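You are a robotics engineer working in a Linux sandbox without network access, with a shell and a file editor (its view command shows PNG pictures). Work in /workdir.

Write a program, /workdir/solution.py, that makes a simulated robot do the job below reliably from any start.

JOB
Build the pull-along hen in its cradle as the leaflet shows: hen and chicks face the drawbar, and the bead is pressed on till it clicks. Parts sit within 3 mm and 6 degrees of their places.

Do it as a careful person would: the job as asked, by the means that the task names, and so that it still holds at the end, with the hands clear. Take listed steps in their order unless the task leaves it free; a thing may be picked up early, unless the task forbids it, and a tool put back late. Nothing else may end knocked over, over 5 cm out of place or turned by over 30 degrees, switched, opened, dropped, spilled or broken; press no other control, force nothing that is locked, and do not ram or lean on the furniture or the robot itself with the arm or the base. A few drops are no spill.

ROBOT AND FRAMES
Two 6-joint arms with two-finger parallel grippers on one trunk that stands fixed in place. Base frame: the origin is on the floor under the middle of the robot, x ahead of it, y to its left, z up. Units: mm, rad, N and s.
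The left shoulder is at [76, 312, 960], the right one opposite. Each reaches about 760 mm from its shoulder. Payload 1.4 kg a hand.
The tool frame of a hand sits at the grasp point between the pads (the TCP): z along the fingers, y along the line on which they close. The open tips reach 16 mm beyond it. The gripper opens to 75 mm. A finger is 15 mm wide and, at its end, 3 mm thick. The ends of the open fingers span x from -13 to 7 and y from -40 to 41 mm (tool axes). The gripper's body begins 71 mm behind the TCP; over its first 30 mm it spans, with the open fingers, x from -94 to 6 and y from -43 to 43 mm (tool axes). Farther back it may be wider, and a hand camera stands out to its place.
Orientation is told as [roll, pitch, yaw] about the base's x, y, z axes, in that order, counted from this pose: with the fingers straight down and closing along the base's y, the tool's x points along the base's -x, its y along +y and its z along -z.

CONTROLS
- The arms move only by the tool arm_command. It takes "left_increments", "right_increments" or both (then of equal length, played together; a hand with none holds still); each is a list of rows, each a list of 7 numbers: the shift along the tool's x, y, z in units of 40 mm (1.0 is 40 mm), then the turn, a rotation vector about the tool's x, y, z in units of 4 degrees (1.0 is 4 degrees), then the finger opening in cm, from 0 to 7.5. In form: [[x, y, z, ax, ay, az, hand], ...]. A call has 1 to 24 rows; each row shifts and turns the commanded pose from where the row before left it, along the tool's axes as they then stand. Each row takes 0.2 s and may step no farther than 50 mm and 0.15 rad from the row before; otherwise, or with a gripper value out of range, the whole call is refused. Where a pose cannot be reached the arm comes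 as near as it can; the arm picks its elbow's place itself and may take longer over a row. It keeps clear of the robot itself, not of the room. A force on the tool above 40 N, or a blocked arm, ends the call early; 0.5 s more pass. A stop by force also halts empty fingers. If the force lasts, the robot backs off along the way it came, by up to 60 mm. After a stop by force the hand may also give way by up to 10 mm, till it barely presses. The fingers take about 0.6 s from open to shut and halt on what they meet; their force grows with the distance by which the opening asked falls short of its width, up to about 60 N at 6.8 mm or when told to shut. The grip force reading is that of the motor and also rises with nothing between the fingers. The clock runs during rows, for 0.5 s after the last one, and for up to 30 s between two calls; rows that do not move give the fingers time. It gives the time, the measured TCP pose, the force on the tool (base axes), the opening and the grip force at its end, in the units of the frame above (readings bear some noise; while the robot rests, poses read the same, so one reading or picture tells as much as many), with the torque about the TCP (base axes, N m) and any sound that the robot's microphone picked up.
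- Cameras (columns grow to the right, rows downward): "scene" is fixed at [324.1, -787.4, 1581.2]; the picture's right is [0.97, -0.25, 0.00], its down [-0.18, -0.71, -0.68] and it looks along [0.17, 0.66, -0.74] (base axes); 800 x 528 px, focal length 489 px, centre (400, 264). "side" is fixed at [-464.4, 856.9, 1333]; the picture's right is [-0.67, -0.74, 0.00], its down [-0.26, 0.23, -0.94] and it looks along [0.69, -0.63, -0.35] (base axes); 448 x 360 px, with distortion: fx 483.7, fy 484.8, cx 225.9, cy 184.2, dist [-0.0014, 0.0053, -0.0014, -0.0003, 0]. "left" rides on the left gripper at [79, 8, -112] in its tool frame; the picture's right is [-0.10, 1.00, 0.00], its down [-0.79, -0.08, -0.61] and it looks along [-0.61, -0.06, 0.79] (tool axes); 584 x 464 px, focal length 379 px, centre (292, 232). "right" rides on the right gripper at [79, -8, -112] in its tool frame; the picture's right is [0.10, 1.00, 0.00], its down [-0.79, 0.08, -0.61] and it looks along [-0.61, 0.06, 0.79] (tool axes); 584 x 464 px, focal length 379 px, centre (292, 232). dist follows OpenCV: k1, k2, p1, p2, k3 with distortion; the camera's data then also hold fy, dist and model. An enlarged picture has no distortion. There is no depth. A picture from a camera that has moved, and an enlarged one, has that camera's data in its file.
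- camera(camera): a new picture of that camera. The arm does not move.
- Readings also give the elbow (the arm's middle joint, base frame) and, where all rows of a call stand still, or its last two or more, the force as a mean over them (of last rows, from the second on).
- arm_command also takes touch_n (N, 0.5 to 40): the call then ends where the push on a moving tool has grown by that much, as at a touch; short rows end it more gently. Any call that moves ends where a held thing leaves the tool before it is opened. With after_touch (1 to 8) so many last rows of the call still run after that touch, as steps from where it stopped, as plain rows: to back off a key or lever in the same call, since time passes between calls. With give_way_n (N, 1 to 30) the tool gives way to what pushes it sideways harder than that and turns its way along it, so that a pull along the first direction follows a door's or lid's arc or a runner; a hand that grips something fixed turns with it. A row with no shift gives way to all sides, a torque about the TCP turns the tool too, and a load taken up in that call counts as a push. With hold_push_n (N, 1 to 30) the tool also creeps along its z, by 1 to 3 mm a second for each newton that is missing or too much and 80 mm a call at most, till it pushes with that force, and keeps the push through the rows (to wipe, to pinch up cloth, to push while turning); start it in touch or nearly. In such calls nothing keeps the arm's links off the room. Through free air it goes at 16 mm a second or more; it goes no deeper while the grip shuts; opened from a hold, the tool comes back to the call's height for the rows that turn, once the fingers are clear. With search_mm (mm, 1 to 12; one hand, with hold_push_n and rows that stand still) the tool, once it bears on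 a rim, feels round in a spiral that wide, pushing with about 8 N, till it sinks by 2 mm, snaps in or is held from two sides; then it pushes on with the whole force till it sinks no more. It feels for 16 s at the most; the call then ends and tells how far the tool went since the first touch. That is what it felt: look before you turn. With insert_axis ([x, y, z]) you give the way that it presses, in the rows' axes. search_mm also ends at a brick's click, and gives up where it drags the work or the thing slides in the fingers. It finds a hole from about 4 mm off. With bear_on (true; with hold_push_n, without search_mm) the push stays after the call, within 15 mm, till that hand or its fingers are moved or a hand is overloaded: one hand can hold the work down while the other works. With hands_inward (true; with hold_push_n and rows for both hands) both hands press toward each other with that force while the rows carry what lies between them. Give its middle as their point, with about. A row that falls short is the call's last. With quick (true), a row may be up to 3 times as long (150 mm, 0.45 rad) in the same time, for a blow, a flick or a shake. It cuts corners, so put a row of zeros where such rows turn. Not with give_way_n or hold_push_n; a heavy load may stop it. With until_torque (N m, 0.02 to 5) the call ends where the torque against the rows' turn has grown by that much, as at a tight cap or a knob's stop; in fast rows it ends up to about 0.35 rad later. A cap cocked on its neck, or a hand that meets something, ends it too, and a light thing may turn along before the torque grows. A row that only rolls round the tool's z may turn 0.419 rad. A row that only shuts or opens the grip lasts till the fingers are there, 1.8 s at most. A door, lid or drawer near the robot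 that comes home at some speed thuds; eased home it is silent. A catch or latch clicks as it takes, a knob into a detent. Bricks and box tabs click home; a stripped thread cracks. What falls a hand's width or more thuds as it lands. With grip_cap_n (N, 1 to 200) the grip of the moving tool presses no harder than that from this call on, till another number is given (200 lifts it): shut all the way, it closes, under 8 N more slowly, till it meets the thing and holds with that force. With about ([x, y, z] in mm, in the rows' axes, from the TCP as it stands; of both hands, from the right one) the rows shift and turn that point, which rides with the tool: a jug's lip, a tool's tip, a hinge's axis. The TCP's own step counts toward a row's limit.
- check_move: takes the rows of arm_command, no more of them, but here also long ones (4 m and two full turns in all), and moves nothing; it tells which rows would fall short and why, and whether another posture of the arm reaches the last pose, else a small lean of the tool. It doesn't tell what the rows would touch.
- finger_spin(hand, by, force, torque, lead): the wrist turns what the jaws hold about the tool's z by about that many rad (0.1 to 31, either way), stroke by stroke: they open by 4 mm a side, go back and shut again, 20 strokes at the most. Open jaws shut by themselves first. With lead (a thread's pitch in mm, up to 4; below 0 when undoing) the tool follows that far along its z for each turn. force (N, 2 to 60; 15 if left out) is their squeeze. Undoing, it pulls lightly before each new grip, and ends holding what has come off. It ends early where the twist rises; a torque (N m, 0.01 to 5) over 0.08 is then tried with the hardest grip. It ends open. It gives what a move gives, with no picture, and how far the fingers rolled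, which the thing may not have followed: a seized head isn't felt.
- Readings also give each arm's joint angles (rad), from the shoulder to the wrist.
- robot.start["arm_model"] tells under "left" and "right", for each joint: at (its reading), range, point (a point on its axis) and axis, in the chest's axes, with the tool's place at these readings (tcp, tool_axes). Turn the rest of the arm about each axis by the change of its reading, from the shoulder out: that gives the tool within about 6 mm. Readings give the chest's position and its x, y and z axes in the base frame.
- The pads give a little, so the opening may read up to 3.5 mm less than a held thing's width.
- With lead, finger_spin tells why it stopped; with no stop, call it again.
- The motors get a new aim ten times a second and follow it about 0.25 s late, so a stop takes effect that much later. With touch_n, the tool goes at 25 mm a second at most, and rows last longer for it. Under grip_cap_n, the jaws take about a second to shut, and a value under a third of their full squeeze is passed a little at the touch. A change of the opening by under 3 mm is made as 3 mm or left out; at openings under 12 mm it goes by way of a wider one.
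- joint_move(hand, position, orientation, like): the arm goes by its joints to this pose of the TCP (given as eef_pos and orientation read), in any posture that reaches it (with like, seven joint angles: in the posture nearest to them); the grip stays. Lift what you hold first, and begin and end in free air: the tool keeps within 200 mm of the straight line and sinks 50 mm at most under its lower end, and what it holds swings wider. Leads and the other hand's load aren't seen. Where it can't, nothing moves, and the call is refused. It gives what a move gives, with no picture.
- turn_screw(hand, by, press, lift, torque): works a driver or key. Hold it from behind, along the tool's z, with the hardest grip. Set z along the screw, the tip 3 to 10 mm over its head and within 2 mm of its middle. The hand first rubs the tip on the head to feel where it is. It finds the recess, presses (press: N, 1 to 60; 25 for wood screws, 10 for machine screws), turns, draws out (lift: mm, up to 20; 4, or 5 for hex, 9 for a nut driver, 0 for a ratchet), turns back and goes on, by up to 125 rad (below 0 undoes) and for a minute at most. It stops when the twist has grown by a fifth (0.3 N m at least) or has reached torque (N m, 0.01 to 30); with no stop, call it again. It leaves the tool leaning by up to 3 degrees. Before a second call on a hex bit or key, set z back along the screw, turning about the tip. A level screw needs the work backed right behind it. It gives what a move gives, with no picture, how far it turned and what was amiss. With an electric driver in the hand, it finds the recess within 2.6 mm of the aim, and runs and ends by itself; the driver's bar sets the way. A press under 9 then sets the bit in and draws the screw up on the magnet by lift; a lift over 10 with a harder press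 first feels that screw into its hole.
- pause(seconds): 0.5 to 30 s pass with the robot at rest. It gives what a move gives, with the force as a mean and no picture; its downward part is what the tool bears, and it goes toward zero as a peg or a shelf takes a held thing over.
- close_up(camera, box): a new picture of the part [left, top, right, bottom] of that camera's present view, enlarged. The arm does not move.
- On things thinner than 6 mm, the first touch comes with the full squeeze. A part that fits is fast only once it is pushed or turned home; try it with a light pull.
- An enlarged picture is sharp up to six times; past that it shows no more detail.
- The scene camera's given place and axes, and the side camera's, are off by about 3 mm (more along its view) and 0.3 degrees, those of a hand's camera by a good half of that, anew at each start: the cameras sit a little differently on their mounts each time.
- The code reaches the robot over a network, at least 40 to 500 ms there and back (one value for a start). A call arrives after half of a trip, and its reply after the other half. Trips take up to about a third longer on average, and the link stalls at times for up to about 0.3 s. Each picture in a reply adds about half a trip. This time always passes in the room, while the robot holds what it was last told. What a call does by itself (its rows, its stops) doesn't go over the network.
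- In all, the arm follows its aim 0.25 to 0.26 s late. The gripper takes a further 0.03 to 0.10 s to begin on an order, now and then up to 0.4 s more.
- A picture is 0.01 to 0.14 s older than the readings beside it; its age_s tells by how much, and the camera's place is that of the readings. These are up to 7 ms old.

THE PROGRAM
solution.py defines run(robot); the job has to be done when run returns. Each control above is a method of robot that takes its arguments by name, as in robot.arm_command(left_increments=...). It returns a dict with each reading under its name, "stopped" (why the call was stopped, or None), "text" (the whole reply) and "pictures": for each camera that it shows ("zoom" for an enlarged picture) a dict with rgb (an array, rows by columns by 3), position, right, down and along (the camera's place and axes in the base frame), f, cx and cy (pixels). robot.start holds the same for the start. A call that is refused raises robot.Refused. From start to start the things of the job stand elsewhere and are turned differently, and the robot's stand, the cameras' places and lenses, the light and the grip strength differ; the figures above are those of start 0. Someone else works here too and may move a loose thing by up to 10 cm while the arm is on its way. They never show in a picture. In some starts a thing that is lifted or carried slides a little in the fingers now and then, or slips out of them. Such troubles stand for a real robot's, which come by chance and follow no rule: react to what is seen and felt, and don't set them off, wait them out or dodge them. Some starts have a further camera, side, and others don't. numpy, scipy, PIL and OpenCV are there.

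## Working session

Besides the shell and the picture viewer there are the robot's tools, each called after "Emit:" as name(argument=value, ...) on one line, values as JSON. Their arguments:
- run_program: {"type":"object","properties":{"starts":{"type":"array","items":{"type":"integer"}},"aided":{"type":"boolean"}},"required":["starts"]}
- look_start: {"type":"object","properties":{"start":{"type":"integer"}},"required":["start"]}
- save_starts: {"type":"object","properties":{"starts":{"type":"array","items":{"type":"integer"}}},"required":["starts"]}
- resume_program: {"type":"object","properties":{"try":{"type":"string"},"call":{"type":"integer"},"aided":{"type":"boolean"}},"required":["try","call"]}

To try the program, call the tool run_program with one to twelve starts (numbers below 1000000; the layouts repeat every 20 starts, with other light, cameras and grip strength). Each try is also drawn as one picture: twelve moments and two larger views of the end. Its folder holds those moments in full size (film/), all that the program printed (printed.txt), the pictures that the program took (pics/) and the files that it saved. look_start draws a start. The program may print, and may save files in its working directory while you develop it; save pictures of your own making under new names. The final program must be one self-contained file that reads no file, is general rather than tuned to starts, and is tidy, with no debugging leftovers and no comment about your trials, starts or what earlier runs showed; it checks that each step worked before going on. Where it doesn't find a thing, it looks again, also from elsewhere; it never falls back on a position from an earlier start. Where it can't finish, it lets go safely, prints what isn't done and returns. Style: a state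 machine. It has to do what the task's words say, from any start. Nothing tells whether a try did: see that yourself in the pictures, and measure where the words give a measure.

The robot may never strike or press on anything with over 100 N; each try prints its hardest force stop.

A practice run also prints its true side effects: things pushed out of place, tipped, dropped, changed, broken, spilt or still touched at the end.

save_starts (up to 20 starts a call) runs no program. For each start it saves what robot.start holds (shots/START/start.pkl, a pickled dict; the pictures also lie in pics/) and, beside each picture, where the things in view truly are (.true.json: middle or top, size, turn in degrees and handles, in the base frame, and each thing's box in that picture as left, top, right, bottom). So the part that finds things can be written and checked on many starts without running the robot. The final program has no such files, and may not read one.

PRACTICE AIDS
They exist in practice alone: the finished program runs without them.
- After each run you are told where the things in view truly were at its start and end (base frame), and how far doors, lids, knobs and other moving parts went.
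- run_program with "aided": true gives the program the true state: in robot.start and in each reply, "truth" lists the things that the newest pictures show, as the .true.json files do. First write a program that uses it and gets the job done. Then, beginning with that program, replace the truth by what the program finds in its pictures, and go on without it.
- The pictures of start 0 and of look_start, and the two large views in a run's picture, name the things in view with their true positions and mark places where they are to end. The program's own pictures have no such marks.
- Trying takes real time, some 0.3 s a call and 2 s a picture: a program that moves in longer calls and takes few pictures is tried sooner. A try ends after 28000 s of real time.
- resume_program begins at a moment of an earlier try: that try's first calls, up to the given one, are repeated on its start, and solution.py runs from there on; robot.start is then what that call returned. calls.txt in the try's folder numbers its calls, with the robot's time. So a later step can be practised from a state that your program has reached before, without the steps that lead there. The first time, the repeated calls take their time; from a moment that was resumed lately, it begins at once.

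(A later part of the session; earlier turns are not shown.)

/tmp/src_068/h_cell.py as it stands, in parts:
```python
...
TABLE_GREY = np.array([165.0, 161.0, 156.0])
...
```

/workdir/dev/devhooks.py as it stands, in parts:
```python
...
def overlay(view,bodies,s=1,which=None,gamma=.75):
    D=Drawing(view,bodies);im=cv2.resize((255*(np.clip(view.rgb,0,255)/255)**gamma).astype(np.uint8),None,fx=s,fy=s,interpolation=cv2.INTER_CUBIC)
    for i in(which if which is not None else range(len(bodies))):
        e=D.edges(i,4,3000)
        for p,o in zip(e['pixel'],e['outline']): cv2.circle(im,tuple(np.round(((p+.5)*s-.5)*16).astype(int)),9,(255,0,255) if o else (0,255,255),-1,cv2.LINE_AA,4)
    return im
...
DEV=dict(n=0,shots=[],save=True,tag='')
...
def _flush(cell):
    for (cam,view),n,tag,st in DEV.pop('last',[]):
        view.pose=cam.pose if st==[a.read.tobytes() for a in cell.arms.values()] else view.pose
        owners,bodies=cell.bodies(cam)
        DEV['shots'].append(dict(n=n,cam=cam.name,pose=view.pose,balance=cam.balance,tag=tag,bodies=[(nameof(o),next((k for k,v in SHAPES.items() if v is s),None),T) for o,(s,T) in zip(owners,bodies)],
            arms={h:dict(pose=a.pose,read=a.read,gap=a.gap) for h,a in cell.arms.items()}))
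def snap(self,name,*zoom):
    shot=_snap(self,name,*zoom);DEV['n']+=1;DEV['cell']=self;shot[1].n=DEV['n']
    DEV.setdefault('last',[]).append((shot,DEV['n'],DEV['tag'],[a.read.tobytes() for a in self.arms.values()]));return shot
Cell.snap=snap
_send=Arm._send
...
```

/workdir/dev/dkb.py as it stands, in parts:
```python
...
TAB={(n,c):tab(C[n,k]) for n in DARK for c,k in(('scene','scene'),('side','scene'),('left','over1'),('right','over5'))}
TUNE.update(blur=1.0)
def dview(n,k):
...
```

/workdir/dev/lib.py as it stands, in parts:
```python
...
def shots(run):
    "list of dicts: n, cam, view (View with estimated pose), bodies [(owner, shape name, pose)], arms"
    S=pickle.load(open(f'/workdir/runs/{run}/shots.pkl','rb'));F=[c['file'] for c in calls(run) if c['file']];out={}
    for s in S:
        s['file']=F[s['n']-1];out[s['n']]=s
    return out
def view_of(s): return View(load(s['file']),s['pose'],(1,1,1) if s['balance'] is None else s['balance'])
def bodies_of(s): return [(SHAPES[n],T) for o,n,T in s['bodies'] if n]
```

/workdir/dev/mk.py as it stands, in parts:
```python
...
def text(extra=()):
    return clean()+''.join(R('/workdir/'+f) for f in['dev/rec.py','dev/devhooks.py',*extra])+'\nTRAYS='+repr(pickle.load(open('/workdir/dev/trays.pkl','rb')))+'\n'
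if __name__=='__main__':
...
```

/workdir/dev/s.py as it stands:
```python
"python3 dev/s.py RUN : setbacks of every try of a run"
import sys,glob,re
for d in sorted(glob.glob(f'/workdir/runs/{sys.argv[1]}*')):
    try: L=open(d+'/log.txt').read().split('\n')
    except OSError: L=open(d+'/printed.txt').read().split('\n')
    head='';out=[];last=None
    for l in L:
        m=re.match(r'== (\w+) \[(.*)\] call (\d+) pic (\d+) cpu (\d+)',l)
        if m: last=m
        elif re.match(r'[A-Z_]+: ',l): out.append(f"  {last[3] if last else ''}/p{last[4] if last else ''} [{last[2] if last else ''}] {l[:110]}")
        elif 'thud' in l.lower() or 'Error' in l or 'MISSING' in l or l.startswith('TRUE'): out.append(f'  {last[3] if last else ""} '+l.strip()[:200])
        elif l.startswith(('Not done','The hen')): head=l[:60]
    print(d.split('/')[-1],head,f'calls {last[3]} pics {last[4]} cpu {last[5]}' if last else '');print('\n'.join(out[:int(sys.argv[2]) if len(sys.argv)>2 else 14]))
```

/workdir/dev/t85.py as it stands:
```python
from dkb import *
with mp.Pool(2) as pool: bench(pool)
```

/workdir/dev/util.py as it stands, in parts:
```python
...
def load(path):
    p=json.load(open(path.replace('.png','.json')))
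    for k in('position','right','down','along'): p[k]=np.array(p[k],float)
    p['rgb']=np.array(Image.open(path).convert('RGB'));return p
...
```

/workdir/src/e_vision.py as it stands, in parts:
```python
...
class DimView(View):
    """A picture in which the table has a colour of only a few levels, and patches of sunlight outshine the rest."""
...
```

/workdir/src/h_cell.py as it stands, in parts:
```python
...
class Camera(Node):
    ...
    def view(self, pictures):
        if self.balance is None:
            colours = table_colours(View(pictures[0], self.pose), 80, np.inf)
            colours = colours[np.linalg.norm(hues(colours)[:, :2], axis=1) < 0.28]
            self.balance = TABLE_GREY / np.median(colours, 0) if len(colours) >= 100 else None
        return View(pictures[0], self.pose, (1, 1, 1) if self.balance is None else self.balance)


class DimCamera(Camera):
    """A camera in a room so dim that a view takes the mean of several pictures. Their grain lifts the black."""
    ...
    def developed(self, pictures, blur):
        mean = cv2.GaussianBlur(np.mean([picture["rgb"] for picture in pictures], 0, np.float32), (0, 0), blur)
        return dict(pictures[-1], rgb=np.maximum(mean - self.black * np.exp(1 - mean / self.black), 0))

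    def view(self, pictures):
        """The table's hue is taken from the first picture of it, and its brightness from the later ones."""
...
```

```bash
cd /workdir/dev; python3 - <<'E'
s=open('devhooks.py').read()
s=s.replace("balance=cam.balance,tag=tag,","balance=cam.balance,tag=tag,dim=getattr(view,'dim',None),")
s=s.replace("shot[1].n=DEV['n']\n","shot[1].n=DEV['n']\n    if isinstance(shot[1],DimView): shot[1].dim=dict(last=getattr(self.robot,'npic',0),frames=shot[0].frames,black=shot[0].black,table=TABLE_GREY/shot[1].steps)\n")
s=s.replace("np.clip(view.rgb,0,255)/255)**gamma","np.clip(view.rgb/getattr(view,'cast',1)/np.maximum(view.rgb.max(2,keepdims=True)/255,1),0,255)/255)**gamma")
open('devhooks.py','w').write(s)
s=open('lib.py').read()
s=s.replace("        s['file']=F[s['n']-1];out","        if s.get('dim'): s['files']=F[s['dim']['last']-s['dim']['frames']:s['dim']['last']]\n        s['file']=F[s['n']-1];out")
s=s.replace("def view_of(s): return","def view_of(s):\n    if s.get('dim'):\n        d=s['dim'];c=DimCamera.__new__(DimCamera);c.black=d['black'];return DimView(c.developed([load(f) for f in s['files']],1.0 if d['table'].mean()>2.2 else 1.6),s['pose'],d['table'])\n    return")
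open('lib.py','w').write(s)
s=open('dkb.py').read()
s=s.replace("TUNE.update(blur=1.0)","TUNE=dict(blur=1.0)")
open('dkb.py','w').write(s)
E
OMP_NUM_THREADS=1 OPENBLAS_NUM_THREADS=1 python3 t85.py; ./b first; grep -n "0.19\|1.25 \*" ../src/h_cell.py
```

```text
{} n 307 found 0.88 missing 0.04 sup 0.83 err 0.35 >2: 0.05 rep 0.591 decoy 0.12 0.03 auc 0.978 | LOW found 0.75 missing 0.04 s
101:        self.black, self.tables = max(1.25 * float(np.percentile(blue, 4)), 0.1), []
102:        self.frames = int(np.clip((self.black / 0.19) ** 2, 6, 16))
```

Emit:
run_program(starts=[21,25,33,66,101,112,152,158])

```text
start 21: the program ran to its end; ended at 1194 s after 4594 calls; force stops 2, the hardest at 49 N; side effects: toy chassis tipped; picture: runs/072_start21/film.png
truly, at the start (base frame, mm): red wheel middle [579.0, 276.0, 773.0], turned -85.0 degrees; walnut linchpin middle [502.0, 295.0, 763.0], turned -85.0 degrees; red wheel middle [586.0, 182.0, 773.0], turned -85.0 degrees; walnut linchpin middle [506.0, 247.0, 763.0], turned -85.0 degrees; red wheel middle [649.0, 281.0, 773.0], turned -85.0 degrees; walnut linchpin middle [510.0, 199.0, 763.0], turned -85.0 degrees; red wheel middle [656.0, 188.0, 773.0], turned -85.0 degrees; walnut linchpin middle [514.0, 151.0, 763.0], turned -85.0 degrees; walnut drawbar middle [379.0, 311.0, 745.0], turned -60.0 degrees; wooden hen middle [657.0, -399.0, 816.0], turned -88.0 degrees; walnut wing middle [507.0, -401.0, 764.0], turned -88.0 degrees; walnut wing middle [510.0, -477.0, 764.0], turned -88.0 degrees; red comb middle [505.0, -335.0, 768.0], turned -88.0 degrees; teal tail feather middle [579.0, -327.0, 786.0], turned -88.0 degrees; orange tail feather middle [582.0, -400.0, 784.0],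 turned -88.0 degrees; blue tail feather middle [584.0, -474.0, 776.0], turned -88.0 degrees
truly, at the end (base frame, mm): red wheel middle [579.0, 276.0, 773.0], turned -85.0 degrees; walnut linchpin middle [502.0, 295.0, 763.0], turned -85.0 degrees; red wheel middle [586.0, 182.0, 773.0], turned -85.0 degrees; walnut linchpin middle [506.0, 247.0, 763.0], turned -85.0 degrees; red wheel middle [649.0, 281.0, 773.0], turned -85.0 degrees; walnut linchpin middle [510.0, 199.0, 763.0], turned -85.0 degrees; red wheel middle [656.0, 188.0, 773.0], turned -85.0 degrees; walnut linchpin middle [514.0, 151.0, 763.0], turned -85.0 degrees; walnut drawbar middle [379.0, 311.0, 745.0], turned -60.0 degrees; wooden hen middle [657.0, -399.0, 816.0], turned -88.0 degrees; walnut wing middle [507.0, -401.0, 764.0], turned -88.0 degrees; walnut wing middle [510.0, -477.0, 764.0], turned -88.0 degrees; red comb middle [505.0, -335.0, 768.0], turned -88.0 degrees; teal tail feather middle [579.0, -327.0, 786.0], turned -88.0 degrees; orange tail feather middle [582.0, -400.0, 784.0], turned -88.0 degrees; blue tail feather middle [584.0, -474.0, 776.0], turned -88.0 degrees

start 25: the program ran to its end; ended at 483 s after 445 calls; force stops 0; side effects: none; picture: runs/072_start25/film.png
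truly, at the start (base frame, mm): red wheel middle [612.0, 277.0, 773.0], turned -116.0 degrees; walnut linchpin middle [555.0, 332.0, 763.0], turned -116.0 degrees; red wheel middle [571.0, 192.0, 773.0], turned -116.0 degrees; walnut linchpin middle [534.0, 288.0, 763.0], turned -116.0 degrees; red wheel middle [675.0, 246.0, 773.0], turned -116.0 degrees; walnut linchpin middle [513.0, 245.0, 763.0], turned -116.0 degrees; red wheel middle [634.0, 161.0, 773.0], turned -116.0 degrees; walnut linchpin middle [493.0, 202.0, 763.0], turned -116.0 degrees; walnut drawbar middle [410.0, 244.0, 745.0], turned -79.0 degrees; wooden hen middle [658.0, -411.0, 816.0], turned -83.0 degrees; walnut wing middle [509.0, -425.0, 764.0], turned -83.0 degrees; walnut wing middle [517.0, -500.0, 764.0], turned -83.0 degrees; red comb middle [501.0, -359.0, 768.0], turned -83.0 degrees; teal tail feather middle [575.0, -345.0, 786.0], turned -83.0 degrees; orange tail feather middle [583.0, -418.0, 784.0], turned -83.0 degrees; blue tail feather middle [592.0, -491.0, 776.0], turned -83.0 degrees
truly, at the end (base frame, mm): red wheel middle [612.0, 277.0, 773.0], turned -116.0 degrees; walnut linchpin middle [555.0, 332.0, 763.0], turned -116.0 degrees; red wheel middle [571.0, 192.0, 773.0], turned -116.0 degrees; walnut linchpin middle [534.0, 288.0, 763.0], turned -116.0 degrees; red wheel middle [675.0, 246.0, 773.0], turned -116.0 degrees; walnut linchpin middle [513.0, 245.0, 763.0], turned -116.0 degrees; red wheel middle [634.0, 161.0, 773.0], turned -116.0 degrees; walnut linchpin middle [493.0, 202.0, 763.0], turned -116.0 degrees; walnut drawbar middle [410.0, 244.0, 745.0], turned -79.0 degrees; wooden hen middle [658.0, -411.0, 816.0], turned -83.0 degrees; walnut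 wing middle [509.0, -425.0, 764.0], turned -83.0 degrees; walnut wing middle [517.0, -500.0, 764.0], turned -83.0 degrees; red comb middle [501.0, -359.0, 768.0], turned -83.0 degrees; teal tail feather middle [575.0, -345.0, 786.0], turned -83.0 degrees; orange tail feather middle [583.0, -418.0, 784.0], turned -83.0 degrees; blue tail feather middle [592.0, -491.0, 776.0], turned -83.0 degrees

start 33: the program ran to its end; ended at 700 s after 2878 calls; force stops 1, the hardest at 42 N; side effects: none; picture: runs/072_start33/film.png
truly, at the start (base frame, mm): red wheel middle [600.0, 257.0, 773.0], turned -83.0 degrees; walnut linchpin middle [522.0, 273.0, 763.0], turned -83.0 degrees; red wheel middle [611.0, 164.0, 773.0], turned -83.0 degrees; walnut linchpin middle [528.0, 225.0, 763.0], turned -83.0 degrees; red wheel middle [669.0, 266.0, 773.0], turned -83.0 degrees; walnut linchpin middle [534.0, 177.0, 763.0], turned -83.0 degrees; red wheel middle [681.0, 173.0, 773.0], turned -83.0 degrees; walnut linchpin middle [540.0, 130.0, 763.0], turned -83.0 degrees; walnut drawbar middle [418.0, 251.0, 745.0], turned -98.0 degrees; wooden hen middle [635.0, -426.0, 816.0], turned -78.0 degrees; walnut wing middle [488.0, -454.0, 764.0], turned -78.0 degrees; walnut wing middle [504.0, -529.0, 764.0], turned -78.0 degrees; red comb middle [474.0, -390.0, 768.0], turned -78.0 degrees; teal tail feather middle [546.0, -368.0, 786.0], turned -78.0 degrees; orange tail feather middle [562.0, -440.0, 784.0], turned -78.0 degrees; blue tail feather middle [577.0, -512.0, 776.0], turned -78.0 degrees
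truly, at the end (base frame, mm): red wheel middle [600.0, 257.0, 773.0], turned -83.0 degrees; walnut linchpin middle [522.0, 273.0, 763.0], turned -83.0 degrees; red wheel middle [611.0, 164.0, 773.0], turned -83.0 degrees; walnut linchpin middle [528.0, 225.0, 763.0], turned -83.0 degrees; red wheel middle [669.0, 266.0, 773.0], turned -83.0 degrees; walnut linchpin middle [534.0, 177.0, 763.0], turned -83.0 degrees; red wheel middle [681.0, 173.0, 773.0], turned -83.0 degrees; walnut linchpin middle [540.0, 130.0, 763.0], turned -83.0 degrees; walnut drawbar middle [418.0, 251.0, 745.0], turned -98.0 degrees; wooden hen middle [635.0, -426.0, 816.0], turned -78.0 degrees; walnut wing middle [488.0, -454.0, 764.0], turned -78.0 degrees; walnut wing middle [504.0, -529.0, 764.0], turned -78.0 degrees; red comb middle [474.0, -390.0, 768.0], turned -78.0 degrees; teal tail feather middle [546.0, -368.0, 786.0], turned -78.0 degrees; orange tail feather middle [562.0, -440.0, 784.0], turned -78.0 degrees; blue tail feather middle [577.0, -512.0, 776.0], turned -78.0 degrees

start 66: the program ran to its end; ended at 422 s after 1925 calls; force stops 0; side effects: none; picture: runs/072_start66/film.png
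truly, at the start (base frame, mm): red wheel middle [561.0, 314.0, 773.0], turned -72.0 degrees; walnut linchpin middle [482.0, 315.0, 763.0], turned -72.0 degrees; red wheel middle [590.0, 225.0, 773.0], turned -72.0 degrees; walnut linchpin middle [497.0, 270.0, 763.0], turned -72.0 degrees; red wheel middle [628.0, 335.0, 773.0], turned -72.0 degrees; walnut linchpin middle [511.0, 224.0, 763.0], turned -72.0 degrees; red wheel middle [656.0, 246.0, 773.0], turned -72.0 degrees; walnut linchpin middle [526.0, 178.0, 763.0], turned -72.0 degrees; walnut drawbar middle [374.0, 319.0, 745.0], turned -94.0 degrees; wooden hen middle [712.0, -474.0, 816.0], turned -89.0 degrees; walnut wing middle [562.0, -474.0, 764.0], turned -89.0 degrees; walnut wing middle [564.0, -550.0, 764.0], turned -89.0 degrees; red comb middle [561.0, -408.0, 768.0], turned -89.0 degrees; teal tail feather middle [636.0, -401.0, 786.0], turned -89.0 degrees; orange tail feather middle [637.0, -474.0, 784.0], turned -89.0 degrees; blue tail feather middle [639.0, -548.0, 776.0], turned -89.0 degrees
truly, at the end (base frame, mm): red wheel middle [561.0, 314.0, 773.0], turned -72.0 degrees; walnut linchpin middle [482.0, 315.0, 763.0], turned -72.0 degrees; red wheel middle [590.0, 225.0, 773.0], turned -72.0 degrees; walnut linchpin middle [497.0, 270.0, 763.0], turned -72.0 degrees; red wheel middle [628.0, 335.0, 773.0], turned -72.0 degrees; walnut linchpin middle [511.0, 224.0, 763.0], turned -72.0 degrees; red wheel middle [656.0, 246.0, 773.0], turned -72.0 degrees; walnut linchpin middle [526.0, 178.0, 763.0], turned -72.0 degrees; walnut drawbar middle [374.0, 319.0, 745.0], turned -94.0 degrees; wooden hen middle [712.0, -474.0, 816.0], turned -89.0 degrees; walnut wing middle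 [562.0, -474.0, 764.0], turned -89.0 degrees; walnut wing middle [564.0, -550.0, 764.0], turned -89.0 degrees; red comb middle [561.0, -408.0, 768.0], turned -89.0 degrees; teal tail feather middle [636.0, -401.0, 786.0], turned -89.0 degrees; orange tail feather middle [637.0, -474.0, 784.0], turned -89.0 degrees; blue tail feather middle [639.0, -548.0, 776.0], turned -89.0 degrees

start 101: the program ran to its end; ended at 1693 s after 3454 calls; force stops 0; side effects: none; picture: runs/072_start101/film.png
truly, at the start (base frame, mm): red wheel middle [579.0, 276.0, 773.0], turned -85.0 degrees; walnut linchpin middle [502.0, 295.0, 763.0], turned -85.0 degrees; red wheel middle [586.0, 182.0, 773.0], turned -85.0 degrees; walnut linchpin middle [506.0, 247.0, 763.0], turned -85.0 degrees; red wheel middle [649.0, 281.0, 773.0], turned -85.0 degrees; walnut linchpin middle [510.0, 199.0, 763.0], turned -85.0 degrees; red wheel middle [656.0, 188.0, 773.0], turned -85.0 degrees; walnut linchpin middle [514.0, 151.0, 763.0], turned -85.0 degrees; walnut drawbar middle [379.0, 311.0, 745.0], turned -60.0 degrees; wooden hen middle [657.0, -399.0, 816.0], turned -88.0 degrees; walnut wing middle [507.0, -401.0, 764.0], turned -88.0 degrees; walnut wing middle [510.0, -477.0, 764.0], turned -88.0 degrees; red comb middle [505.0, -335.0, 768.0], turned -88.0 degrees; teal tail feather middle [580.0, -327.0, 786.0], turned -88.0 degrees; orange tail feather middle [582.0, -400.0, 784.0], turned -88.0 degrees; blue tail feather middle [585.0, -474.0, 776.0], turned -88.0 degrees
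truly, at the end (base frame, mm): red wheel middle [579.0, 276.0, 773.0], turned -85.0 degrees; walnut linchpin middle [502.0, 295.0, 763.0], turned -85.0 degrees; red wheel middle [509.0, -207.0, 785.0], turned -90.0 degrees; walnut linchpin middle [506.0, 247.0, 763.0], turned -85.0 degrees; red wheel middle [592.0, -207.0, 785.0], turned -90.0 degrees; walnut linchpin middle [510.0, 199.0, 763.0], turned -85.0 degrees; red wheel middle [656.0, 188.0, 773.0], turned -85.0 degrees; walnut linchpin middle [514.0, 151.0, 763.0], turned -85.0 degrees; walnut drawbar middle [379.0, 311.0, 745.0], turned -60.0 degrees; wooden hen middle [657.0, -399.0, 816.0], turned -88.0 degrees; walnut wing middle [507.0, -401.0, 764.0], turned -88.0 degrees; walnut wing middle [510.0, -477.0, 764.0], turned -88.0 degrees; red comb middle [505.0, -335.0, 768.0], turned -88.0 degrees; teal tail feather middle [580.0, -327.0, 786.0], turned -88.0 degrees; orange tail feather middle [582.0, -400.0, 784.0], turned -88.0 degrees; blue tail feather middle [585.0, -474.0, 776.0], turned -88.0 degrees

start 112: the program ran to its end; ended at 1809 s after 3715 calls; force stops 0; side effects: none; picture: runs/072_start112/film.png
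truly, at the start (base frame, mm): red wheel middle [648.0, 319.0, 773.0], turned -104.0 degrees; walnut linchpin middle [581.0, 361.0, 763.0], turned -104.0 degrees; red wheel middle [626.0, 228.0, 773.0], turned -104.0 degrees; walnut linchpin middle [570.0, 314.0, 763.0], turned -104.0 degrees; red wheel middle [716.0, 302.0, 773.0], turned -104.0 degrees; walnut linchpin middle [558.0, 268.0, 763.0], turned -104.0 degrees; red wheel middle [694.0, 211.0, 773.0], turned -104.0 degrees; walnut linchpin middle [547.0, 221.0, 763.0], turned -104.0 degrees; walnut drawbar middle [469.0, 339.0, 745.0], turned -99.0 degrees; wooden hen middle [614.0, -511.0, 816.0], turned -115.0 degrees; walnut wing middle [479.0, -445.0, 764.0], turned -115.0 degrees; walnut wing middle [447.0, -513.0, 764.0], turned -115.0 degrees; red comb middle [507.0, -385.0, 768.0], turned -115.0 degrees; teal tail feather middle [577.0, -411.0, 786.0], turned -115.0 degrees; orange tail feather middle [546.0, -478.0, 784.0], turned -115.0 degrees; blue tail feather middle [515.0, -544.0, 776.0], turned -115.0 degrees
truly, at the end (base frame, mm): red wheel middle [648.0, 319.0, 773.0], turned -104.0 degrees; walnut linchpin middle [581.0, 361.0, 763.0], turned -104.0 degrees; red wheel middle [626.0, 228.0, 773.0], turned -104.0 degrees; walnut linchpin middle [570.0, 314.0, 763.0], turned -104.0 degrees; red wheel middle [716.0, 302.0, 773.0], turned -104.0 degrees; walnut linchpin middle [558.0, 268.0, 763.0], turned -104.0 degrees; red wheel middle [694.0, 211.0, 773.0], turned -104.0 degrees; walnut linchpin middle [547.0, 221.0, 763.0], turned -104.0 degrees; walnut drawbar middle [469.0, 339.0, 745.0], turned -99.0 degrees; wooden hen middle [614.0, -511.0, 816.0], turned -115.0 degrees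; walnut wing middle [479.0, -445.0, 764.0], turned -115.0 degrees; walnut wing middle [447.0, -513.0, 764.0], turned -115.0 degrees; red comb middle [507.0, -385.0, 768.0], turned -115.0 degrees; teal tail feather middle [577.0, -411.0, 786.0], turned -115.0 degrees; orange tail feather middle [546.0, -478.0, 784.0], turned -115.0 degrees; blue tail feather middle [515.0, -544.0, 776.0], turned -115.0 degrees

start 152: the program ran to its end; ended at 481 s after 1697 calls; force stops 0; side effects: none; picture: runs/072_start152/film.png
truly, at the start (base frame, mm): red wheel middle [648.0, 319.0, 773.0], turned -104.0 degrees; walnut linchpin middle [581.0, 361.0, 763.0], turned -104.0 degrees; red wheel middle [626.0, 228.0, 773.0], turned -104.0 degrees; walnut linchpin middle [570.0, 314.0, 763.0], turned -104.0 degrees; red wheel middle [716.0, 302.0, 773.0], turned -104.0 degrees; walnut linchpin middle [558.0, 268.0, 763.0], turned -104.0 degrees; red wheel middle [694.0, 211.0, 773.0], turned -104.0 degrees; walnut linchpin middle [547.0, 221.0, 763.0], turned -104.0 degrees; walnut drawbar middle [469.0, 339.0, 745.0], turned -99.0 degrees; wooden hen middle [614.0, -511.0, 816.0], turned -115.0 degrees; walnut wing middle [479.0, -445.0, 764.0], turned -115.0 degrees; walnut wing middle [447.0, -513.0, 764.0], turned -115.0 degrees; red comb middle [507.0, -385.0, 768.0], turned -115.0 degrees; teal tail feather middle [577.0, -411.0, 786.0], turned -115.0 degrees; orange tail feather middle [546.0, -478.0, 784.0], turned -115.0 degrees; blue tail feather middle [515.0, -544.0, 776.0], turned -115.0 degrees
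truly, at the end (base frame, mm): red wheel middle [648.0, 319.0, 773.0], turned -104.0 degrees; walnut linchpin middle [581.0, 361.0, 763.0], turned -104.0 degrees; red wheel middle [626.0, 228.0, 773.0], turned -104.0 degrees; walnut linchpin middle [570.0, 314.0, 763.0], turned -104.0 degrees; red wheel middle [716.0, 302.0, 773.0], turned -104.0 degrees; walnut linchpin middle [558.0, 268.0, 763.0], turned -104.0 degrees; red wheel middle [694.0, 211.0, 773.0], turned -104.0 degrees; walnut linchpin middle [547.0, 221.0, 763.0], turned -104.0 degrees; walnut drawbar middle [469.0, 339.0, 745.0], turned -99.0 degrees; wooden hen middle [614.0, -511.0, 816.0], turned -115.0 degrees; walnut wing middle [479.0, -445.0, 764.0], turned -115.0 degrees; walnut wing middle [447.0, -513.0, 764.0], turned -115.0 degrees; red comb middle [507.0, -385.0, 768.0], turned -115.0 degrees; teal tail feather middle [577.0, -411.0, 786.0], turned -115.0 degrees; orange tail feather middle [546.0, -478.0, 784.0], turned -115.0 degrees; blue tail feather middle [515.0, -544.0, 776.0], turned -115.0 degrees

start 158: the program ran to its end; ended at 512 s after 3376 calls; force stops 0; side effects: none; picture: runs/072_start158/film.png
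truly, at the start (base frame, mm): red wheel middle [597.0, 279.0, 773.0], turned -125.0 degrees; walnut linchpin middle [550.0, 343.0, 763.0], turned -125.0 degrees; red wheel middle [542.0, 203.0, 773.0], turned -125.0 degrees; walnut linchpin middle [523.0, 304.0, 763.0], turned -125.0 degrees; red wheel middle [654.0, 239.0, 773.0], turned -125.0 degrees; walnut linchpin middle [495.0, 265.0, 763.0], turned -125.0 degrees; red wheel middle [599.0, 162.0, 773.0], turned -125.0 degrees; walnut linchpin middle [467.0, 226.0, 763.0], turned -125.0 degrees; walnut drawbar middle [360.0, 282.0, 745.0], turned -85.0 degrees; wooden hen middle [659.0, -453.0, 816.0], turned -93.0 degrees; walnut wing middle [509.0, -442.0, 764.0], turned -93.0 degrees; walnut wing middle [505.0, -518.0, 764.0], turned -93.0 degrees; red comb middle [513.0, -376.0, 768.0], turned -93.0 degrees; teal tail feather middle [588.0, -374.0, 786.0], turned -93.0 degrees; orange tail feather middle [584.0, -447.0, 784.0], turned -93.0 degrees; blue tail feather middle [580.0, -521.0, 776.0], turned -93.0 degrees
truly, at the end (base frame, mm): red wheel middle [597.0, 279.0, 773.0], turned -125.0 degrees; walnut linchpin middle [550.0, 343.0, 763.0], turned -125.0 degrees; red wheel middle [542.0, 203.0, 773.0], turned -125.0 degrees; walnut linchpin middle [523.0, 304.0, 763.0], turned -125.0 degrees; red wheel middle [654.0, 239.0, 773.0], turned -125.0 degrees; walnut linchpin middle [495.0, 265.0, 763.0], turned -125.0 degrees; red wheel middle [599.0, 162.0, 773.0], turned -125.0 degrees; walnut linchpin middle [467.0, 226.0, 763.0], turned -125.0 degrees; walnut drawbar middle [360.0, 282.0, 745.0], turned -85.0 degrees; wooden hen middle [659.0, -453.0, 816.0], turned -93.0 degrees; walnut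 wing middle [509.0, -442.0, 764.0], turned -93.0 degrees; walnut wing middle [505.0, -518.0, 764.0], turned -93.0 degrees; red comb middle [513.0, -376.0, 768.0], turned -93.0 degrees; teal tail feather middle [588.0, -374.0, 786.0], turned -93.0 degrees; orange tail feather middle [584.0, -447.0, 784.0], turned -93.0 degrees; blue tail feather middle [580.0, -521.0, 776.0], turned -93.0 degrees
```

```bash
cd /workdir; python3 dev/s.py 072 | cut -c1-300; grep -h "found \[" runs/072_*/log.txt | sed 's/np.float64//g' | cut -c1-260
```

```text
072_start101 Not done: front right wheel, front left wheel, rear right li calls 3454 pics 478 cpu 296
  0 found ['cradle MISSING', 'tray1 MISSING', 'tray2 MISSING', 'bar MISSING', 'bead MISSING']
  886/p138 [rear right wheel] SEARCH: the cradle is nowhere to be seen
  2368 TRUE STUDY bead  [ 714. -356.  751.] pic 352 -> [ 719. -356.  747.] up [-1.   -0.01 -0.09] sure -0.02 rival 10.92 cpu 13
  2368 TRUE STUDY bead  [ 750. -364.  751.] pic 356 -> [ 754. -376.  749.] up [ 0.99  0.13 -0.07] sure -0.09 rival 4.56 cpu 14
  2368 TRUE STUDY bead  [ 622. -100.  751.] pic 375 -> [ 627. -106.  758.] up [-0.01 -0.11  0.99] sure -0.23 rival 2.24 cpu 13
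  2368 TRUE STUDY bead  [714. -40. 751.] pic 380 -> [729. -26. 747.] up [0.11 0.05 0.99] sure 0.02 rival 137.92 cpu 13
  2368 TRUE STUDY bead  [ 494. -496.  787.] pic 398 -> [ 486. -505.  791.] up [ 0.99 -0.04 -0.15] sure 0.02 rival 5.01 cpu 16
  2368 TRUE STUDY bead  [ 478. -460.  771.] pic 403 -> [ 477. -461.  761.] up [-1.    0.08 -0.05] sure 0.22 rival 0.28 cpu 13
  2368 TRUE STUDY bead  [ 474. -100.  751.] pic 423 -> [ 480. -106.  747.] up [-1.    0.01 -0.09] sure 0.46 rival 0.75 cpu 13
  2368 TRUE STUDY bead  [474. -76. 751.] pic 428 -> [482. -76. 748.] up [0.04 0.07 1.  ] sure 0.40 rival 0.90 cpu 16
072_start112 Not done: rear right wheel, rear left wheel, front right whe calls 3712 pics 269 cpu 139
  0 found ['cradle MISSING', 'tray1 MISSING', ('tray2', [617.9, -510.7, 740.0], np.float64(-25.5)), ('bar', [550.7, -316.2, 740.0], np.float64(79.3)), ('bead', [648.3, 18.0, 740.0], np.float64(42.5))]
  1230/p84 [rear right wheel] SEARCH: the cradle is nowhere to be seen
  2511/p179 [rear right wheel] SEARCH: the cradle is nowhere to be seen
072_start152 Not done: rear right wheel, rear left wheel, front right whe calls 1695 pics 278 cpu 84
  0 found ['cradle MISSING', 'tray1 MISSING', 'tray2 MISSING', 'bar MISSING', 'bead MISSING']
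  834/p138 [rear right wheel] SEARCH: the cradle is nowhere to be seen
  1265/p208 [rear right wheel] SEARCH: the cradle is nowhere to be seen
072_start158 Not done: rear right wheel, rear left wheel, front right whe calls 3374 pics 262 cpu 121
  0 found ['cradle MISSING', 'tray1 MISSING', 'tray2 MISSING', ('bar', [383.1, 353.0, 740.0], np.float64(-178.5)), 'bead MISSING']
  1803/p132 [rear right wheel] SEARCH: the cradle is nowhere to be seen
  2599/p197 [rear right wheel] SEARCH: the cradle is nowhere to be seen
072_start21 Not done: rear right wheel, rear left wheel, front right whe calls 4591 pics 380 cpu 162
  0 found ['cradle MISSING', 'tray1 MISSING', ('tray2', [653.4, -383.0, 740.0], np.float64(4.9)), ('bar', [429.0, -496.5, 740.0], np.float64(9.9)), 'bead MISSING']
  1608/p124 [rear right wheel] SEARCH: the cradle is nowhere to be seen
  2663/p215 [rear right wheel] SEARCH: the right arm was stopped: stopped in row 5 (right hand): the force on the tool passed its limit at 49
  2773/p224 [rear right wheel] SEARCH: the right arm was stopped: stopped in row 20 (right hand): the force on the tool passed its limit at 4
  3670/p300 [rear right wheel] SEARCH: the cradle is nowhere to be seen
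072_start25 Not done: rear right wheel, rear left wheel, front right whe calls 443 pics 58 cpu 243
  249/p40 [rear right wheel] GRASP: the wheel is not held as planned
  271/p42 [rear right wheel] GRASP: the wheel is not held as planned
  295/p44 [rear right wheel] GRASP: the wheel is not held as planned
  324/p47 [rear right wheel] GRASP: the wheel is not held as planned
  347/p49 [rear right wheel] GRASP: the wheel is not held as planned
  369/p51 [rear right wheel] GRASP: the wheel is not held as planned
  407/p55 [rear right wheel] GRASP: the wheel is not held as planned
  430/p57 [rear right wheel] GRASP: the wheel is not held as planned
072_start33 Not done: rear right wheel, rear left wheel, front right whe calls 2875 pics 312 cpu 110
  0 found ['cradle MISSING', 'tray1 MISSING', ('tray2', [631.6, -426.0, 740.0], np.float64(12.1)), ('bar', [465.6, -373.8, 740.0], np.float64(-76.3)), 'bead MISSING']
  903/p94 [rear right wheel] SEARCH: the right arm was stopped: stopped in row 24 (right hand): the force on the tool passed its limit at 4
  1452/p154 [rear right wheel] SEARCH: the cradle is nowhere to be seen
  2162/p233 [rear right wheel] SEARCH: the cradle is nowhere to be seen
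072_start66 Not done: rear right wheel, rear left wheel, front right whe calls 1922 pics 314 cpu 117
  0 found ['cradle MISSING', 'tray1 MISSING', ('tray2', [710.5, -467.5, 740.0], np.float64(1.8)), 'bar MISSING', ('bead', [449.7, 305.4, 740.0], np.float64(78.1))]
  672/p111 [rear right wheel] SEARCH: the cradle is nowhere to be seen
  1459/p239 [rear right wheel] SEARCH: the tray1 is nowhere to be seen
   found ['cradle MISSING', 'tray1 MISSING', 'tray2 MISSING', 'bar MISSING', 'bead MISSING']
   found ['cradle MISSING', 'tray1 MISSING', ('tray2', [617.9, -510.7, 740.0], (-25.5)), ('bar', [550.7, -316.2, 740.0], (79.3)), ('bead', [648.3, 18.0, 740.0], (42.5))]
   found ['cradle MISSING', 'tray1 MISSING', 'tray2 MISSING', 'bar MISSING', 'bead MISSING']
   found ['cradle MISSING', 'tray1 MISSING', 'tray2 MISSING', ('bar', [383.1, 353.0, 740.0], (-178.5)), 'bead MISSING']
   found ['cradle MISSING', 'tray1 MISSING', ('tray2', [653.4, -383.0, 740.0], (4.9)), ('bar', [429.0, -496.5, 740.0], (9.9)), 'bead MISSING']
   found [('cradle', [456.2, 324.2, 796.6], (-79.9)), ('tray1', [426.7, 287.8, 739.9], (-43.1)), ('tray2', [417.8, 316.7, 740.3], (60.0)), ('bar', [454.4, -271.4, 740.0], (-35.5)), ('bead', [494.8, -265.7, 740.0], (-160.3))]
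   found ['cradle MISSING', 'tray1 MISSING', ('tray2', [631.6, -426.0, 740.0], (12.1)), ('bar', [465.6, -373.8, 740.0], (-76.3)), 'bead MISSING']
   found ['cradle MISSING', 'tray1 MISSING', ('tray2', [710.5, -467.5, 740.0], (1.8)), 'bar MISSING', ('bead', [449.7, 305.4, 740.0], (78.1))]
```

```bash
cd /workdir/dev; df -h /workdir | tail -1; for n in 21 25 33 152; do echo == $n; grep "^    #" ../runs/072_start$n/log.txt | head -22 | cut -c5-75; done; rm -f /tmp/a.png; python3 show.py 072_start33 /tmp/a.png 2 0.9 1r 2r 3r 4r; cat ../src/l_search.py
```

```text
/dev/vda        252G   31G   51G  39% /
== 21
#2 scene cradle exp 333 cnt 82 sup 0.25 sure 0.25 det 0.19 d [15.07 -1.
#3 scene cradle exp 339 cnt 39 sup 0.11 sure 0.11 det 0.07 d [ 3.65 -0.
#4 scene cradle exp 299 cnt 34 sup 0.12 sure 0.12 det 0.10 d [ 0.88  1.
#5 scene cradle exp 267 cnt 35 sup 0.11 sure 0.11 det 0.07 d [-11.5    
#6 scene tray1 exp 427 cnt 166 sup 0.39 sure 0.39 det 0.35 d [ 3.13 -4.
#6 scene tray1 exp 436 cnt 161 sup 0.37 sure 0.37 det 0.33 d [ 2.81 -8.
#6 scene tray1 exp 478 cnt 169 sup 0.36 sure 0.36 det 0.35 d [-4.96  2.
#7 scene tray1 exp 441 cnt 153 sup 0.35 sure 0.35 det 0.30 d [ 2.37 -0.
#7 scene tray1 exp 421 cnt 146 sup 0.35 sure 0.35 det 0.35 d [-9.08 14.
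#7 scene tray1 exp 371 cnt 124 sup 0.30 sure 0.30 det 0.30 d [-5.8   3.
#8 scene tray1 exp 425 cnt 162 sup 0.37 sure 0.37 det 0.30 d [ 6.87  1.
#8 scene tray1 exp 432 cnt 146 sup 0.33 sure 0.33 det 0.29 d [ 0.04  1.
#8 scene tray1 exp 400 cnt 186 sup 0.44 sure 0.44 det 0.35 d [ 1.62 -0.
#9 scene tray1 exp 434 cnt 162 sup 0.38 sure 0.38 det 0.35 d [ 9.25 -2.
#9 scene tray1 exp 422 cnt 178 sup 0.43 sure 0.43 det 0.36 d [ 1.01  0.
#9 scene tray1 exp 403 cnt 154 sup 0.40 sure 0.40 det 0.36 d [-1.24  0.
#10 scene tray2 exp 624 cnt 179 sup 0.29 sure 0.29 det 0.25 d [-4.16  1
#11 scene tray2 exp 649 cnt 195 sup 0.31 sure 0.31 det 0.25 d [ 5.12  2
#11 scene tray2 exp 647 cnt 197 sup 0.31 sure 0.31 det 0.26 d [ 5.28  7
#11 scene tray2 exp 617 cnt 240 sup 0.39 sure 0.39 det 0.32 d [-6.52 -9
#12 scene tray2 exp 532 cnt 173 sup 0.33 sure 0.33 det 0.31 d [ 5.46  2
#12 scene tray2 exp 547 cnt 179 sup 0.32 sure 0.32 det 0.30 d [ 3.45 -6
== 25
#2 scene cradle exp 364 cnt 93 sup 0.25 sure 0.25 det 0.21 d [ 8.78  7.
#3 scene cradle exp 355 cnt 100 sup 0.28 sure 0.28 det 0.20 d [-8.16 -7
#4 scene cradle exp 215 cnt 104 sup 0.51 sure 0.51 det 0.42 d [-1.08 -2
#4 scene cradle exp 193 cnt 107 sup 0.48 sure 0.48 det 0.43 d [ 0.15 -1
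#4 scene cradle exp 202 cnt 98 sup 0.47 sure 0.47 det 0.43 d [-0.01  1.
#5 scene cradle exp 263 cnt 148 sup 0.53 sure 0.53 det 0.43 d [ 0.32  1
#5 scene cradle exp 267 cnt 142 sup 0.52 sure 0.52 det 0.43 d [-0.17  1
#5 scene cradle exp 271 cnt 148 sup 0.53 sure 0.53 det 0.39 d [-0.18 -0
#6 scene tray1 exp 434 cnt 180 sup 0.45 sure 0.45 det 0.45 d [  9.14 -1
#6 scene tray1 exp 392 cnt 195 sup 0.46 sure 0.46 det 0.47 d [ 6.02 -2.
#6 scene tray1 exp 392 cnt 177 sup 0.42 sure 0.42 det 0.34 d [-4.68  3.
#7 scene tray1 exp 404 cnt 176 sup 0.43 sure 0.43 det 0.43 d [12.93  3.
#7 scene tray1 exp 401 cnt 214 sup 0.52 sure 0.52 det 0.48 d [ 6.57  1.
#7 scene tray1 exp 445 cnt 202 sup 0.47 sure 0.47 det 0.42 d [-8.48  2.
#8 scene tray1 exp 432 cnt 212 sup 0.51 sure 0.51 det 0.44 d [ 8.31 -3.
#8 scene tray1 exp 416 cnt 217 sup 0.47 sure 0.47 det 0.43 d [ 0.01 -3.
#8 scene tray1 exp 405 cnt 203 sup 0.46 sure 0.46 det 0.40 d [-3.6   1.
#9 scene tray1 exp 424 cnt 186 sup 0.44 sure 0.44 det 0.45 d [ 4.43 -9.
#9 scene tray1 exp 424 cnt 190 sup 0.44 sure 0.44 det 0.46 d [ 2.47 -0.
#9 scene tray1 exp 437 cnt 190 sup 0.44 sure 0.44 det 0.36 d [ 1.9   3.
#10 scene tray2 exp 578 cnt 255 sup 0.44 sure 0.44 det 0.45 d [-5.86  6
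#10 scene tray2 exp 588 cnt 264 sup 0.46 sure 0.46 det 0.46 d [-8.51  0
== 33
#2 scene cradle exp 369 cnt 178 sup 0.49 sure 0.49 det 0.43 d [ 8.12 -1
#2 scene cradle exp 369 cnt 162 sup 0.43 sure 0.43 det 0.41 d [ 0.75 -1
#2 scene cradle exp 372 cnt 176 sup 0.48 sure 0.48 det 0.44 d [-0.79  1
#3 scene cradle exp 366 cnt 107 sup 0.29 sure 0.29 det 0.26 d [-17.45  
#4 scene cradle exp 356 cnt 80 sup 0.25 sure 0.25 det 0.22 d [ 8.    9.
#5 scene cradle exp 380 cnt 191 sup 0.51 sure 0.51 det 0.45 d [12.45 -3
#5 scene cradle exp 380 cnt 171 sup 0.44 sure 0.44 det 0.41 d [ 3.36  6
#5 scene cradle exp 387 cnt 178 sup 0.47 sure 0.47 det 0.43 d [-2.24  1
#6 scene tray1 exp 433 cnt 94 sup 0.21 sure 0.21 det 0.17 d [ 9.69 -1.0
#7 scene tray1 exp 408 cnt 103 sup 0.25 sure 0.25 det 0.20 d [ 3.25  7.
#8 scene tray1 exp 448 cnt 87 sup 0.19 sure 0.19 det 0.16 d [-0.62 -7.8
#9 scene tray1 exp 404 cnt 113 sup 0.28 sure 0.28 det 0.19 d [ 1.07  5.
#10 scene tray2 exp 637 cnt 525 sup 0.83 sure 0.83 det 0.84 d [ 0.19  9
#10 scene tray2 exp 646 cnt 520 sup 0.82 sure 0.82 det 0.83 d [-0.27  0
#10 scene tray2 exp 629 cnt 234 sup 0.37 sure 0.37 det 0.27 d [-3.98 -1
#11 left left exp 105 cnt 98 sup 0.92 sure 0.92 det 0.62 d [ 3.66 -1.69
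#12 left cradle exp 322 cnt 76 sup 0.24 sure 0.24 det 0.14 d [-2.6   0.
#13 left cradle exp 269 cnt 52 sup 0.21 sure 0.21 det 0.13 d [ 2.66  2.
#14 left cradle exp 283 cnt 52 sup 0.19 sure 0.19 det 0.18 d [-9.59  0.
#15 left cradle exp 316 cnt 71 sup 0.22 sure 0.22 det 0.13 d [ 4.81 -1.
#16 left tray1 exp 246 cnt 58 sup 0.25 sure 0.25 det 0.23 d [-3.53 -5.4
#17 left tray1 exp 240 cnt 63 sup 0.28 sure 0.28 det 0.23 d [-9.03 -4.0
== 152
#2 scene cradle exp 303 cnt 56 sup 0.17 sure 0.17 det 0.11 d [15.3   2.
#3 scene cradle exp 341 cnt 63 sup 0.18 sure 0.18 det 0.10 d [ 8.34 -0.
#4 scene cradle exp 286 cnt 35 sup 0.13 sure 0.13 det 0.09 d [-5.61  3.
#5 scene cradle exp 339 cnt 62 sup 0.19 sure 0.19 det 0.14 d [-13.26  -
#6 scene tray1 exp 467 cnt 206 sup 0.43 sure 0.43 det 0.39 d [16.67  5.
#6 scene tray1 exp 458 cnt 205 sup 0.45 sure 0.45 det 0.43 d [ 0.9   4.
#6 scene tray1 exp 464 cnt 147 sup 0.33 sure 0.33 det 0.30 d [-0.69 -4.
#7 scene tray1 exp 456 cnt 155 sup 0.34 sure 0.34 det 0.35 d [ 6.16 -4.
#7 scene tray1 exp 443 cnt 157 sup 0.35 sure 0.35 det 0.36 d [ 2.99  0.
#7 scene tray1 exp 419 cnt 134 sup 0.32 sure 0.32 det 0.30 d [-5.22  4.
#8 scene tray1 exp 427 cnt 118 sup 0.27 sure 0.27 det 0.28 d [ 8.29  0.
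#9 scene tray1 exp 398 cnt 123 sup 0.31 sure 0.31 det 0.33 d [-0.61 -5.
#9 scene tray1 exp 400 cnt 121 sup 0.31 sure 0.31 det 0.32 d [ 0.89 -2.
#9 scene tray1 exp 427 cnt 112 sup 0.27 sure 0.27 det 0.26 d [-1.11  4.
#10 scene tray2 exp 572 cnt 120 sup 0.20 sure 0.20 det 0.23 d [-8.83 15
#11 scene tray2 exp 584 cnt 137 sup 0.23 sure 0.23 det 0.23 d [ 2.6  12
#12 scene tray2 exp 504 cnt 103 sup 0.20 sure 0.20 det 0.18 d [-7.04 -3
#13 scene tray2 exp 609 cnt 144 sup 0.24 sure 0.24 det 0.18 d [ 8.89 -1
#14 left left exp 106 cnt 93 sup 0.89 sure 0.89 det 0.74 d [ 0.08 -1.79
#15 left cradle exp 357 cnt 62 sup 0.19 sure 0.19 det 0.18 d [  1.65 -1
#16 left cradle exp 369 cnt 69 sup 0.19 sure 0.19 det 0.17 d [11.7  -5.
#17 left cradle exp 333 cnt 68 sup 0.22 sure 0.22 det 0.19 d [-4.4   0.


# ---------------------------------------------------------------- searching

# For each hand: a point for its camera to aim at, from how far, and the hand's pitch and yaw.
OVERVIEWS = [
    ("left", (450, 200, 780), 310, 0, -30), ("left", (580, 220, 780), 290, 10, 0),
    ("left", (550, -20, 800), 300, 15, -35), ("right", (540, -470, 790), 310, 10, 0),
    ("right", (540, -470, 790), 300, 20, 50), ("right", (550, -120, 800), 300, 15, 25),
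]
QUARTERS = np.array([(430, -100, 760.0), (680, -100, 760), (490, 220, 760), (530, -450, 760)])
LIKELY, CERTAIN = 0.5, 0.8


class Missing(Setback):
    """A thing is not where it was."""

    def __init__(self, thing):
        super().__init__(f"the {thing.kind} is not where it was")
        self.thing = thing


def overviews(cell):
    """Takes the hands' cameras over the table, and gives their pictures."""
    for side, point, distance, pitch, yaw in OVERVIEWS:
        arm, mount = cell.arms[side], cell.cameras[side].local
        axes = turn(Z, yaw) @ turn(Y, -pitch) @ HAND_DOWN
        if len(cell.riding_on(arm)) == 1:
            travel(cell, arm, frame(point - axes @ place(mount, distance * Z), axes))
            yield cell.snap(side)


def take_bearings(cell, shot):
    """Learns where a hand's camera is from its fingers and from the things on the table, and follows a moved tray."""
    known = [thing for thing in cell.things if thing.known and (thing.parent is None or thing is cell.chassis)]
    known.sort(key=lambda thing: (thing.kind not in FIXTURES, apart(thing.pose, shot[0].pose)[0]))
    cell.measure([shot], shot[0].parent)
    for thing in known:
        if cell.measure([shot], thing) is False and thing.kind in TRAY_LAYOUT:
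            before, thing.found = thing.pose, False
            if not find(cell, shot, thing):
                thing.found = True
                thing.put(None, before, on_table(3, 1))
    return shot


def idle_arms(cell, point):
    """The arms with empty hands, the nearer to a point first."""
    return sorted((arm for arm in cell.arms.values() if len(cell.riding_on(arm)) == 1),
                  key=lambda arm: np.linalg.norm(arm.chain.foot - point))


def views_around(cell, point):
    """Wide pictures of the table around a point."""
    across = [X, Y]
    for arm in idle_arms(cell, point):
        if post_observer(cell, arm, point, [], across, (300, 420)):
            across.append(cell.cameras[arm.side].pose[:3, 3] - point)
            yield take_bearings(cell, cell.snap(arm.side))
        else:
            park(cell, arm)
    yield cell.snap("scene", point, 230)


def glimpse_of(cell, shot, part):
    camera, view = shot
    view.pose = camera.pose
    return Glimpse(view, [body for owner, body in zip(*cell.bodies(camera)) if owner is not part], part.shape)


def study(cell, part, hunches=()):
    """Looks from several sides at where a part seems to be, and gives the way it most likely lies there."""
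    spot, obstacles = place(part.pose, part.shape.middle), cell.obstacles(cell.riding_on(part))

    def possible(pose):
        points = place(pose, part.shape.cloud)
        height = points[:, 2].min() - TABLE
        return part.holder or height > -5 and min(height, obstacles.fine.query(points)[0].min()) < 7

    across = [cell.cameras[part.holder.side].pose[:3, 3] - spot] if part.holder else [X, Y]
    for arm in idle_arms(cell, spot):
        nearest = 170 + 1.5 * part.shape.radius
        if post_observer(cell, arm, spot, [part], across, (nearest, nearest + 170)):
            across.append(cell.cameras[arm.side].pose[:3, 3] - spot)
            cell.look([arm.side], [arm, *(thing for thing in cell.things if thing.kind in FIXTURES[1:] and thing.known)])
    names = [name for name in (*cell.arms, "scene") if cell.cameras[name].covers(spot)]
    glimpses = [glimpse_of(cell, cell.snap(name, spot, 1.3 * part.shape.radius + 30), part) for name in names]
    return best_finding(part.kind, glimpses, spot, possible, hunches) if len(glimpses) > 1 else None


def search_for(cell, thing, near, seat):
    """Looks for a thing, first near a point and also in a seat, until it is found or every view has been tried."""
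    poll, best = Poll(thing.shape, cell.obstacles()), None
    for point in [near] * (near is not None) + sorted(QUARTERS, key=lambda at: np.linalg.norm(at - thing.pose[:3, 3])):
        for shot in views_around(cell, point):
            if seat:
                thing.found = True
                seat.receive(thing, IN_SLOT)
                if cell.measure([shot], thing):
                    return True
                thing.unseat()
                thing.found = False
            if not thing.fallen and find(cell, shot, thing):
                return True
            poll.add(glimpse_of(cell, shot, thing))
        for spot in poll.likeliest(2 * (thing.kind in PINCHES), point):
            thing.put(None, frame(spot - thing.shape.middle), STILL)
            thing.found = True
            try:
                finding = study(cell, thing)
            finally:
                thing.found = False
            if finding and finding.sureness > (best.sureness if best else LIKELY):
                best = finding
            if best and best.sureness > CERTAIN:
                break
        if best and best.sureness > CERTAIN:
            break
    if best:
        thing.put(None, best.pose, SHIFTED)
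    thing.found = best is not None
    return thing.found
```

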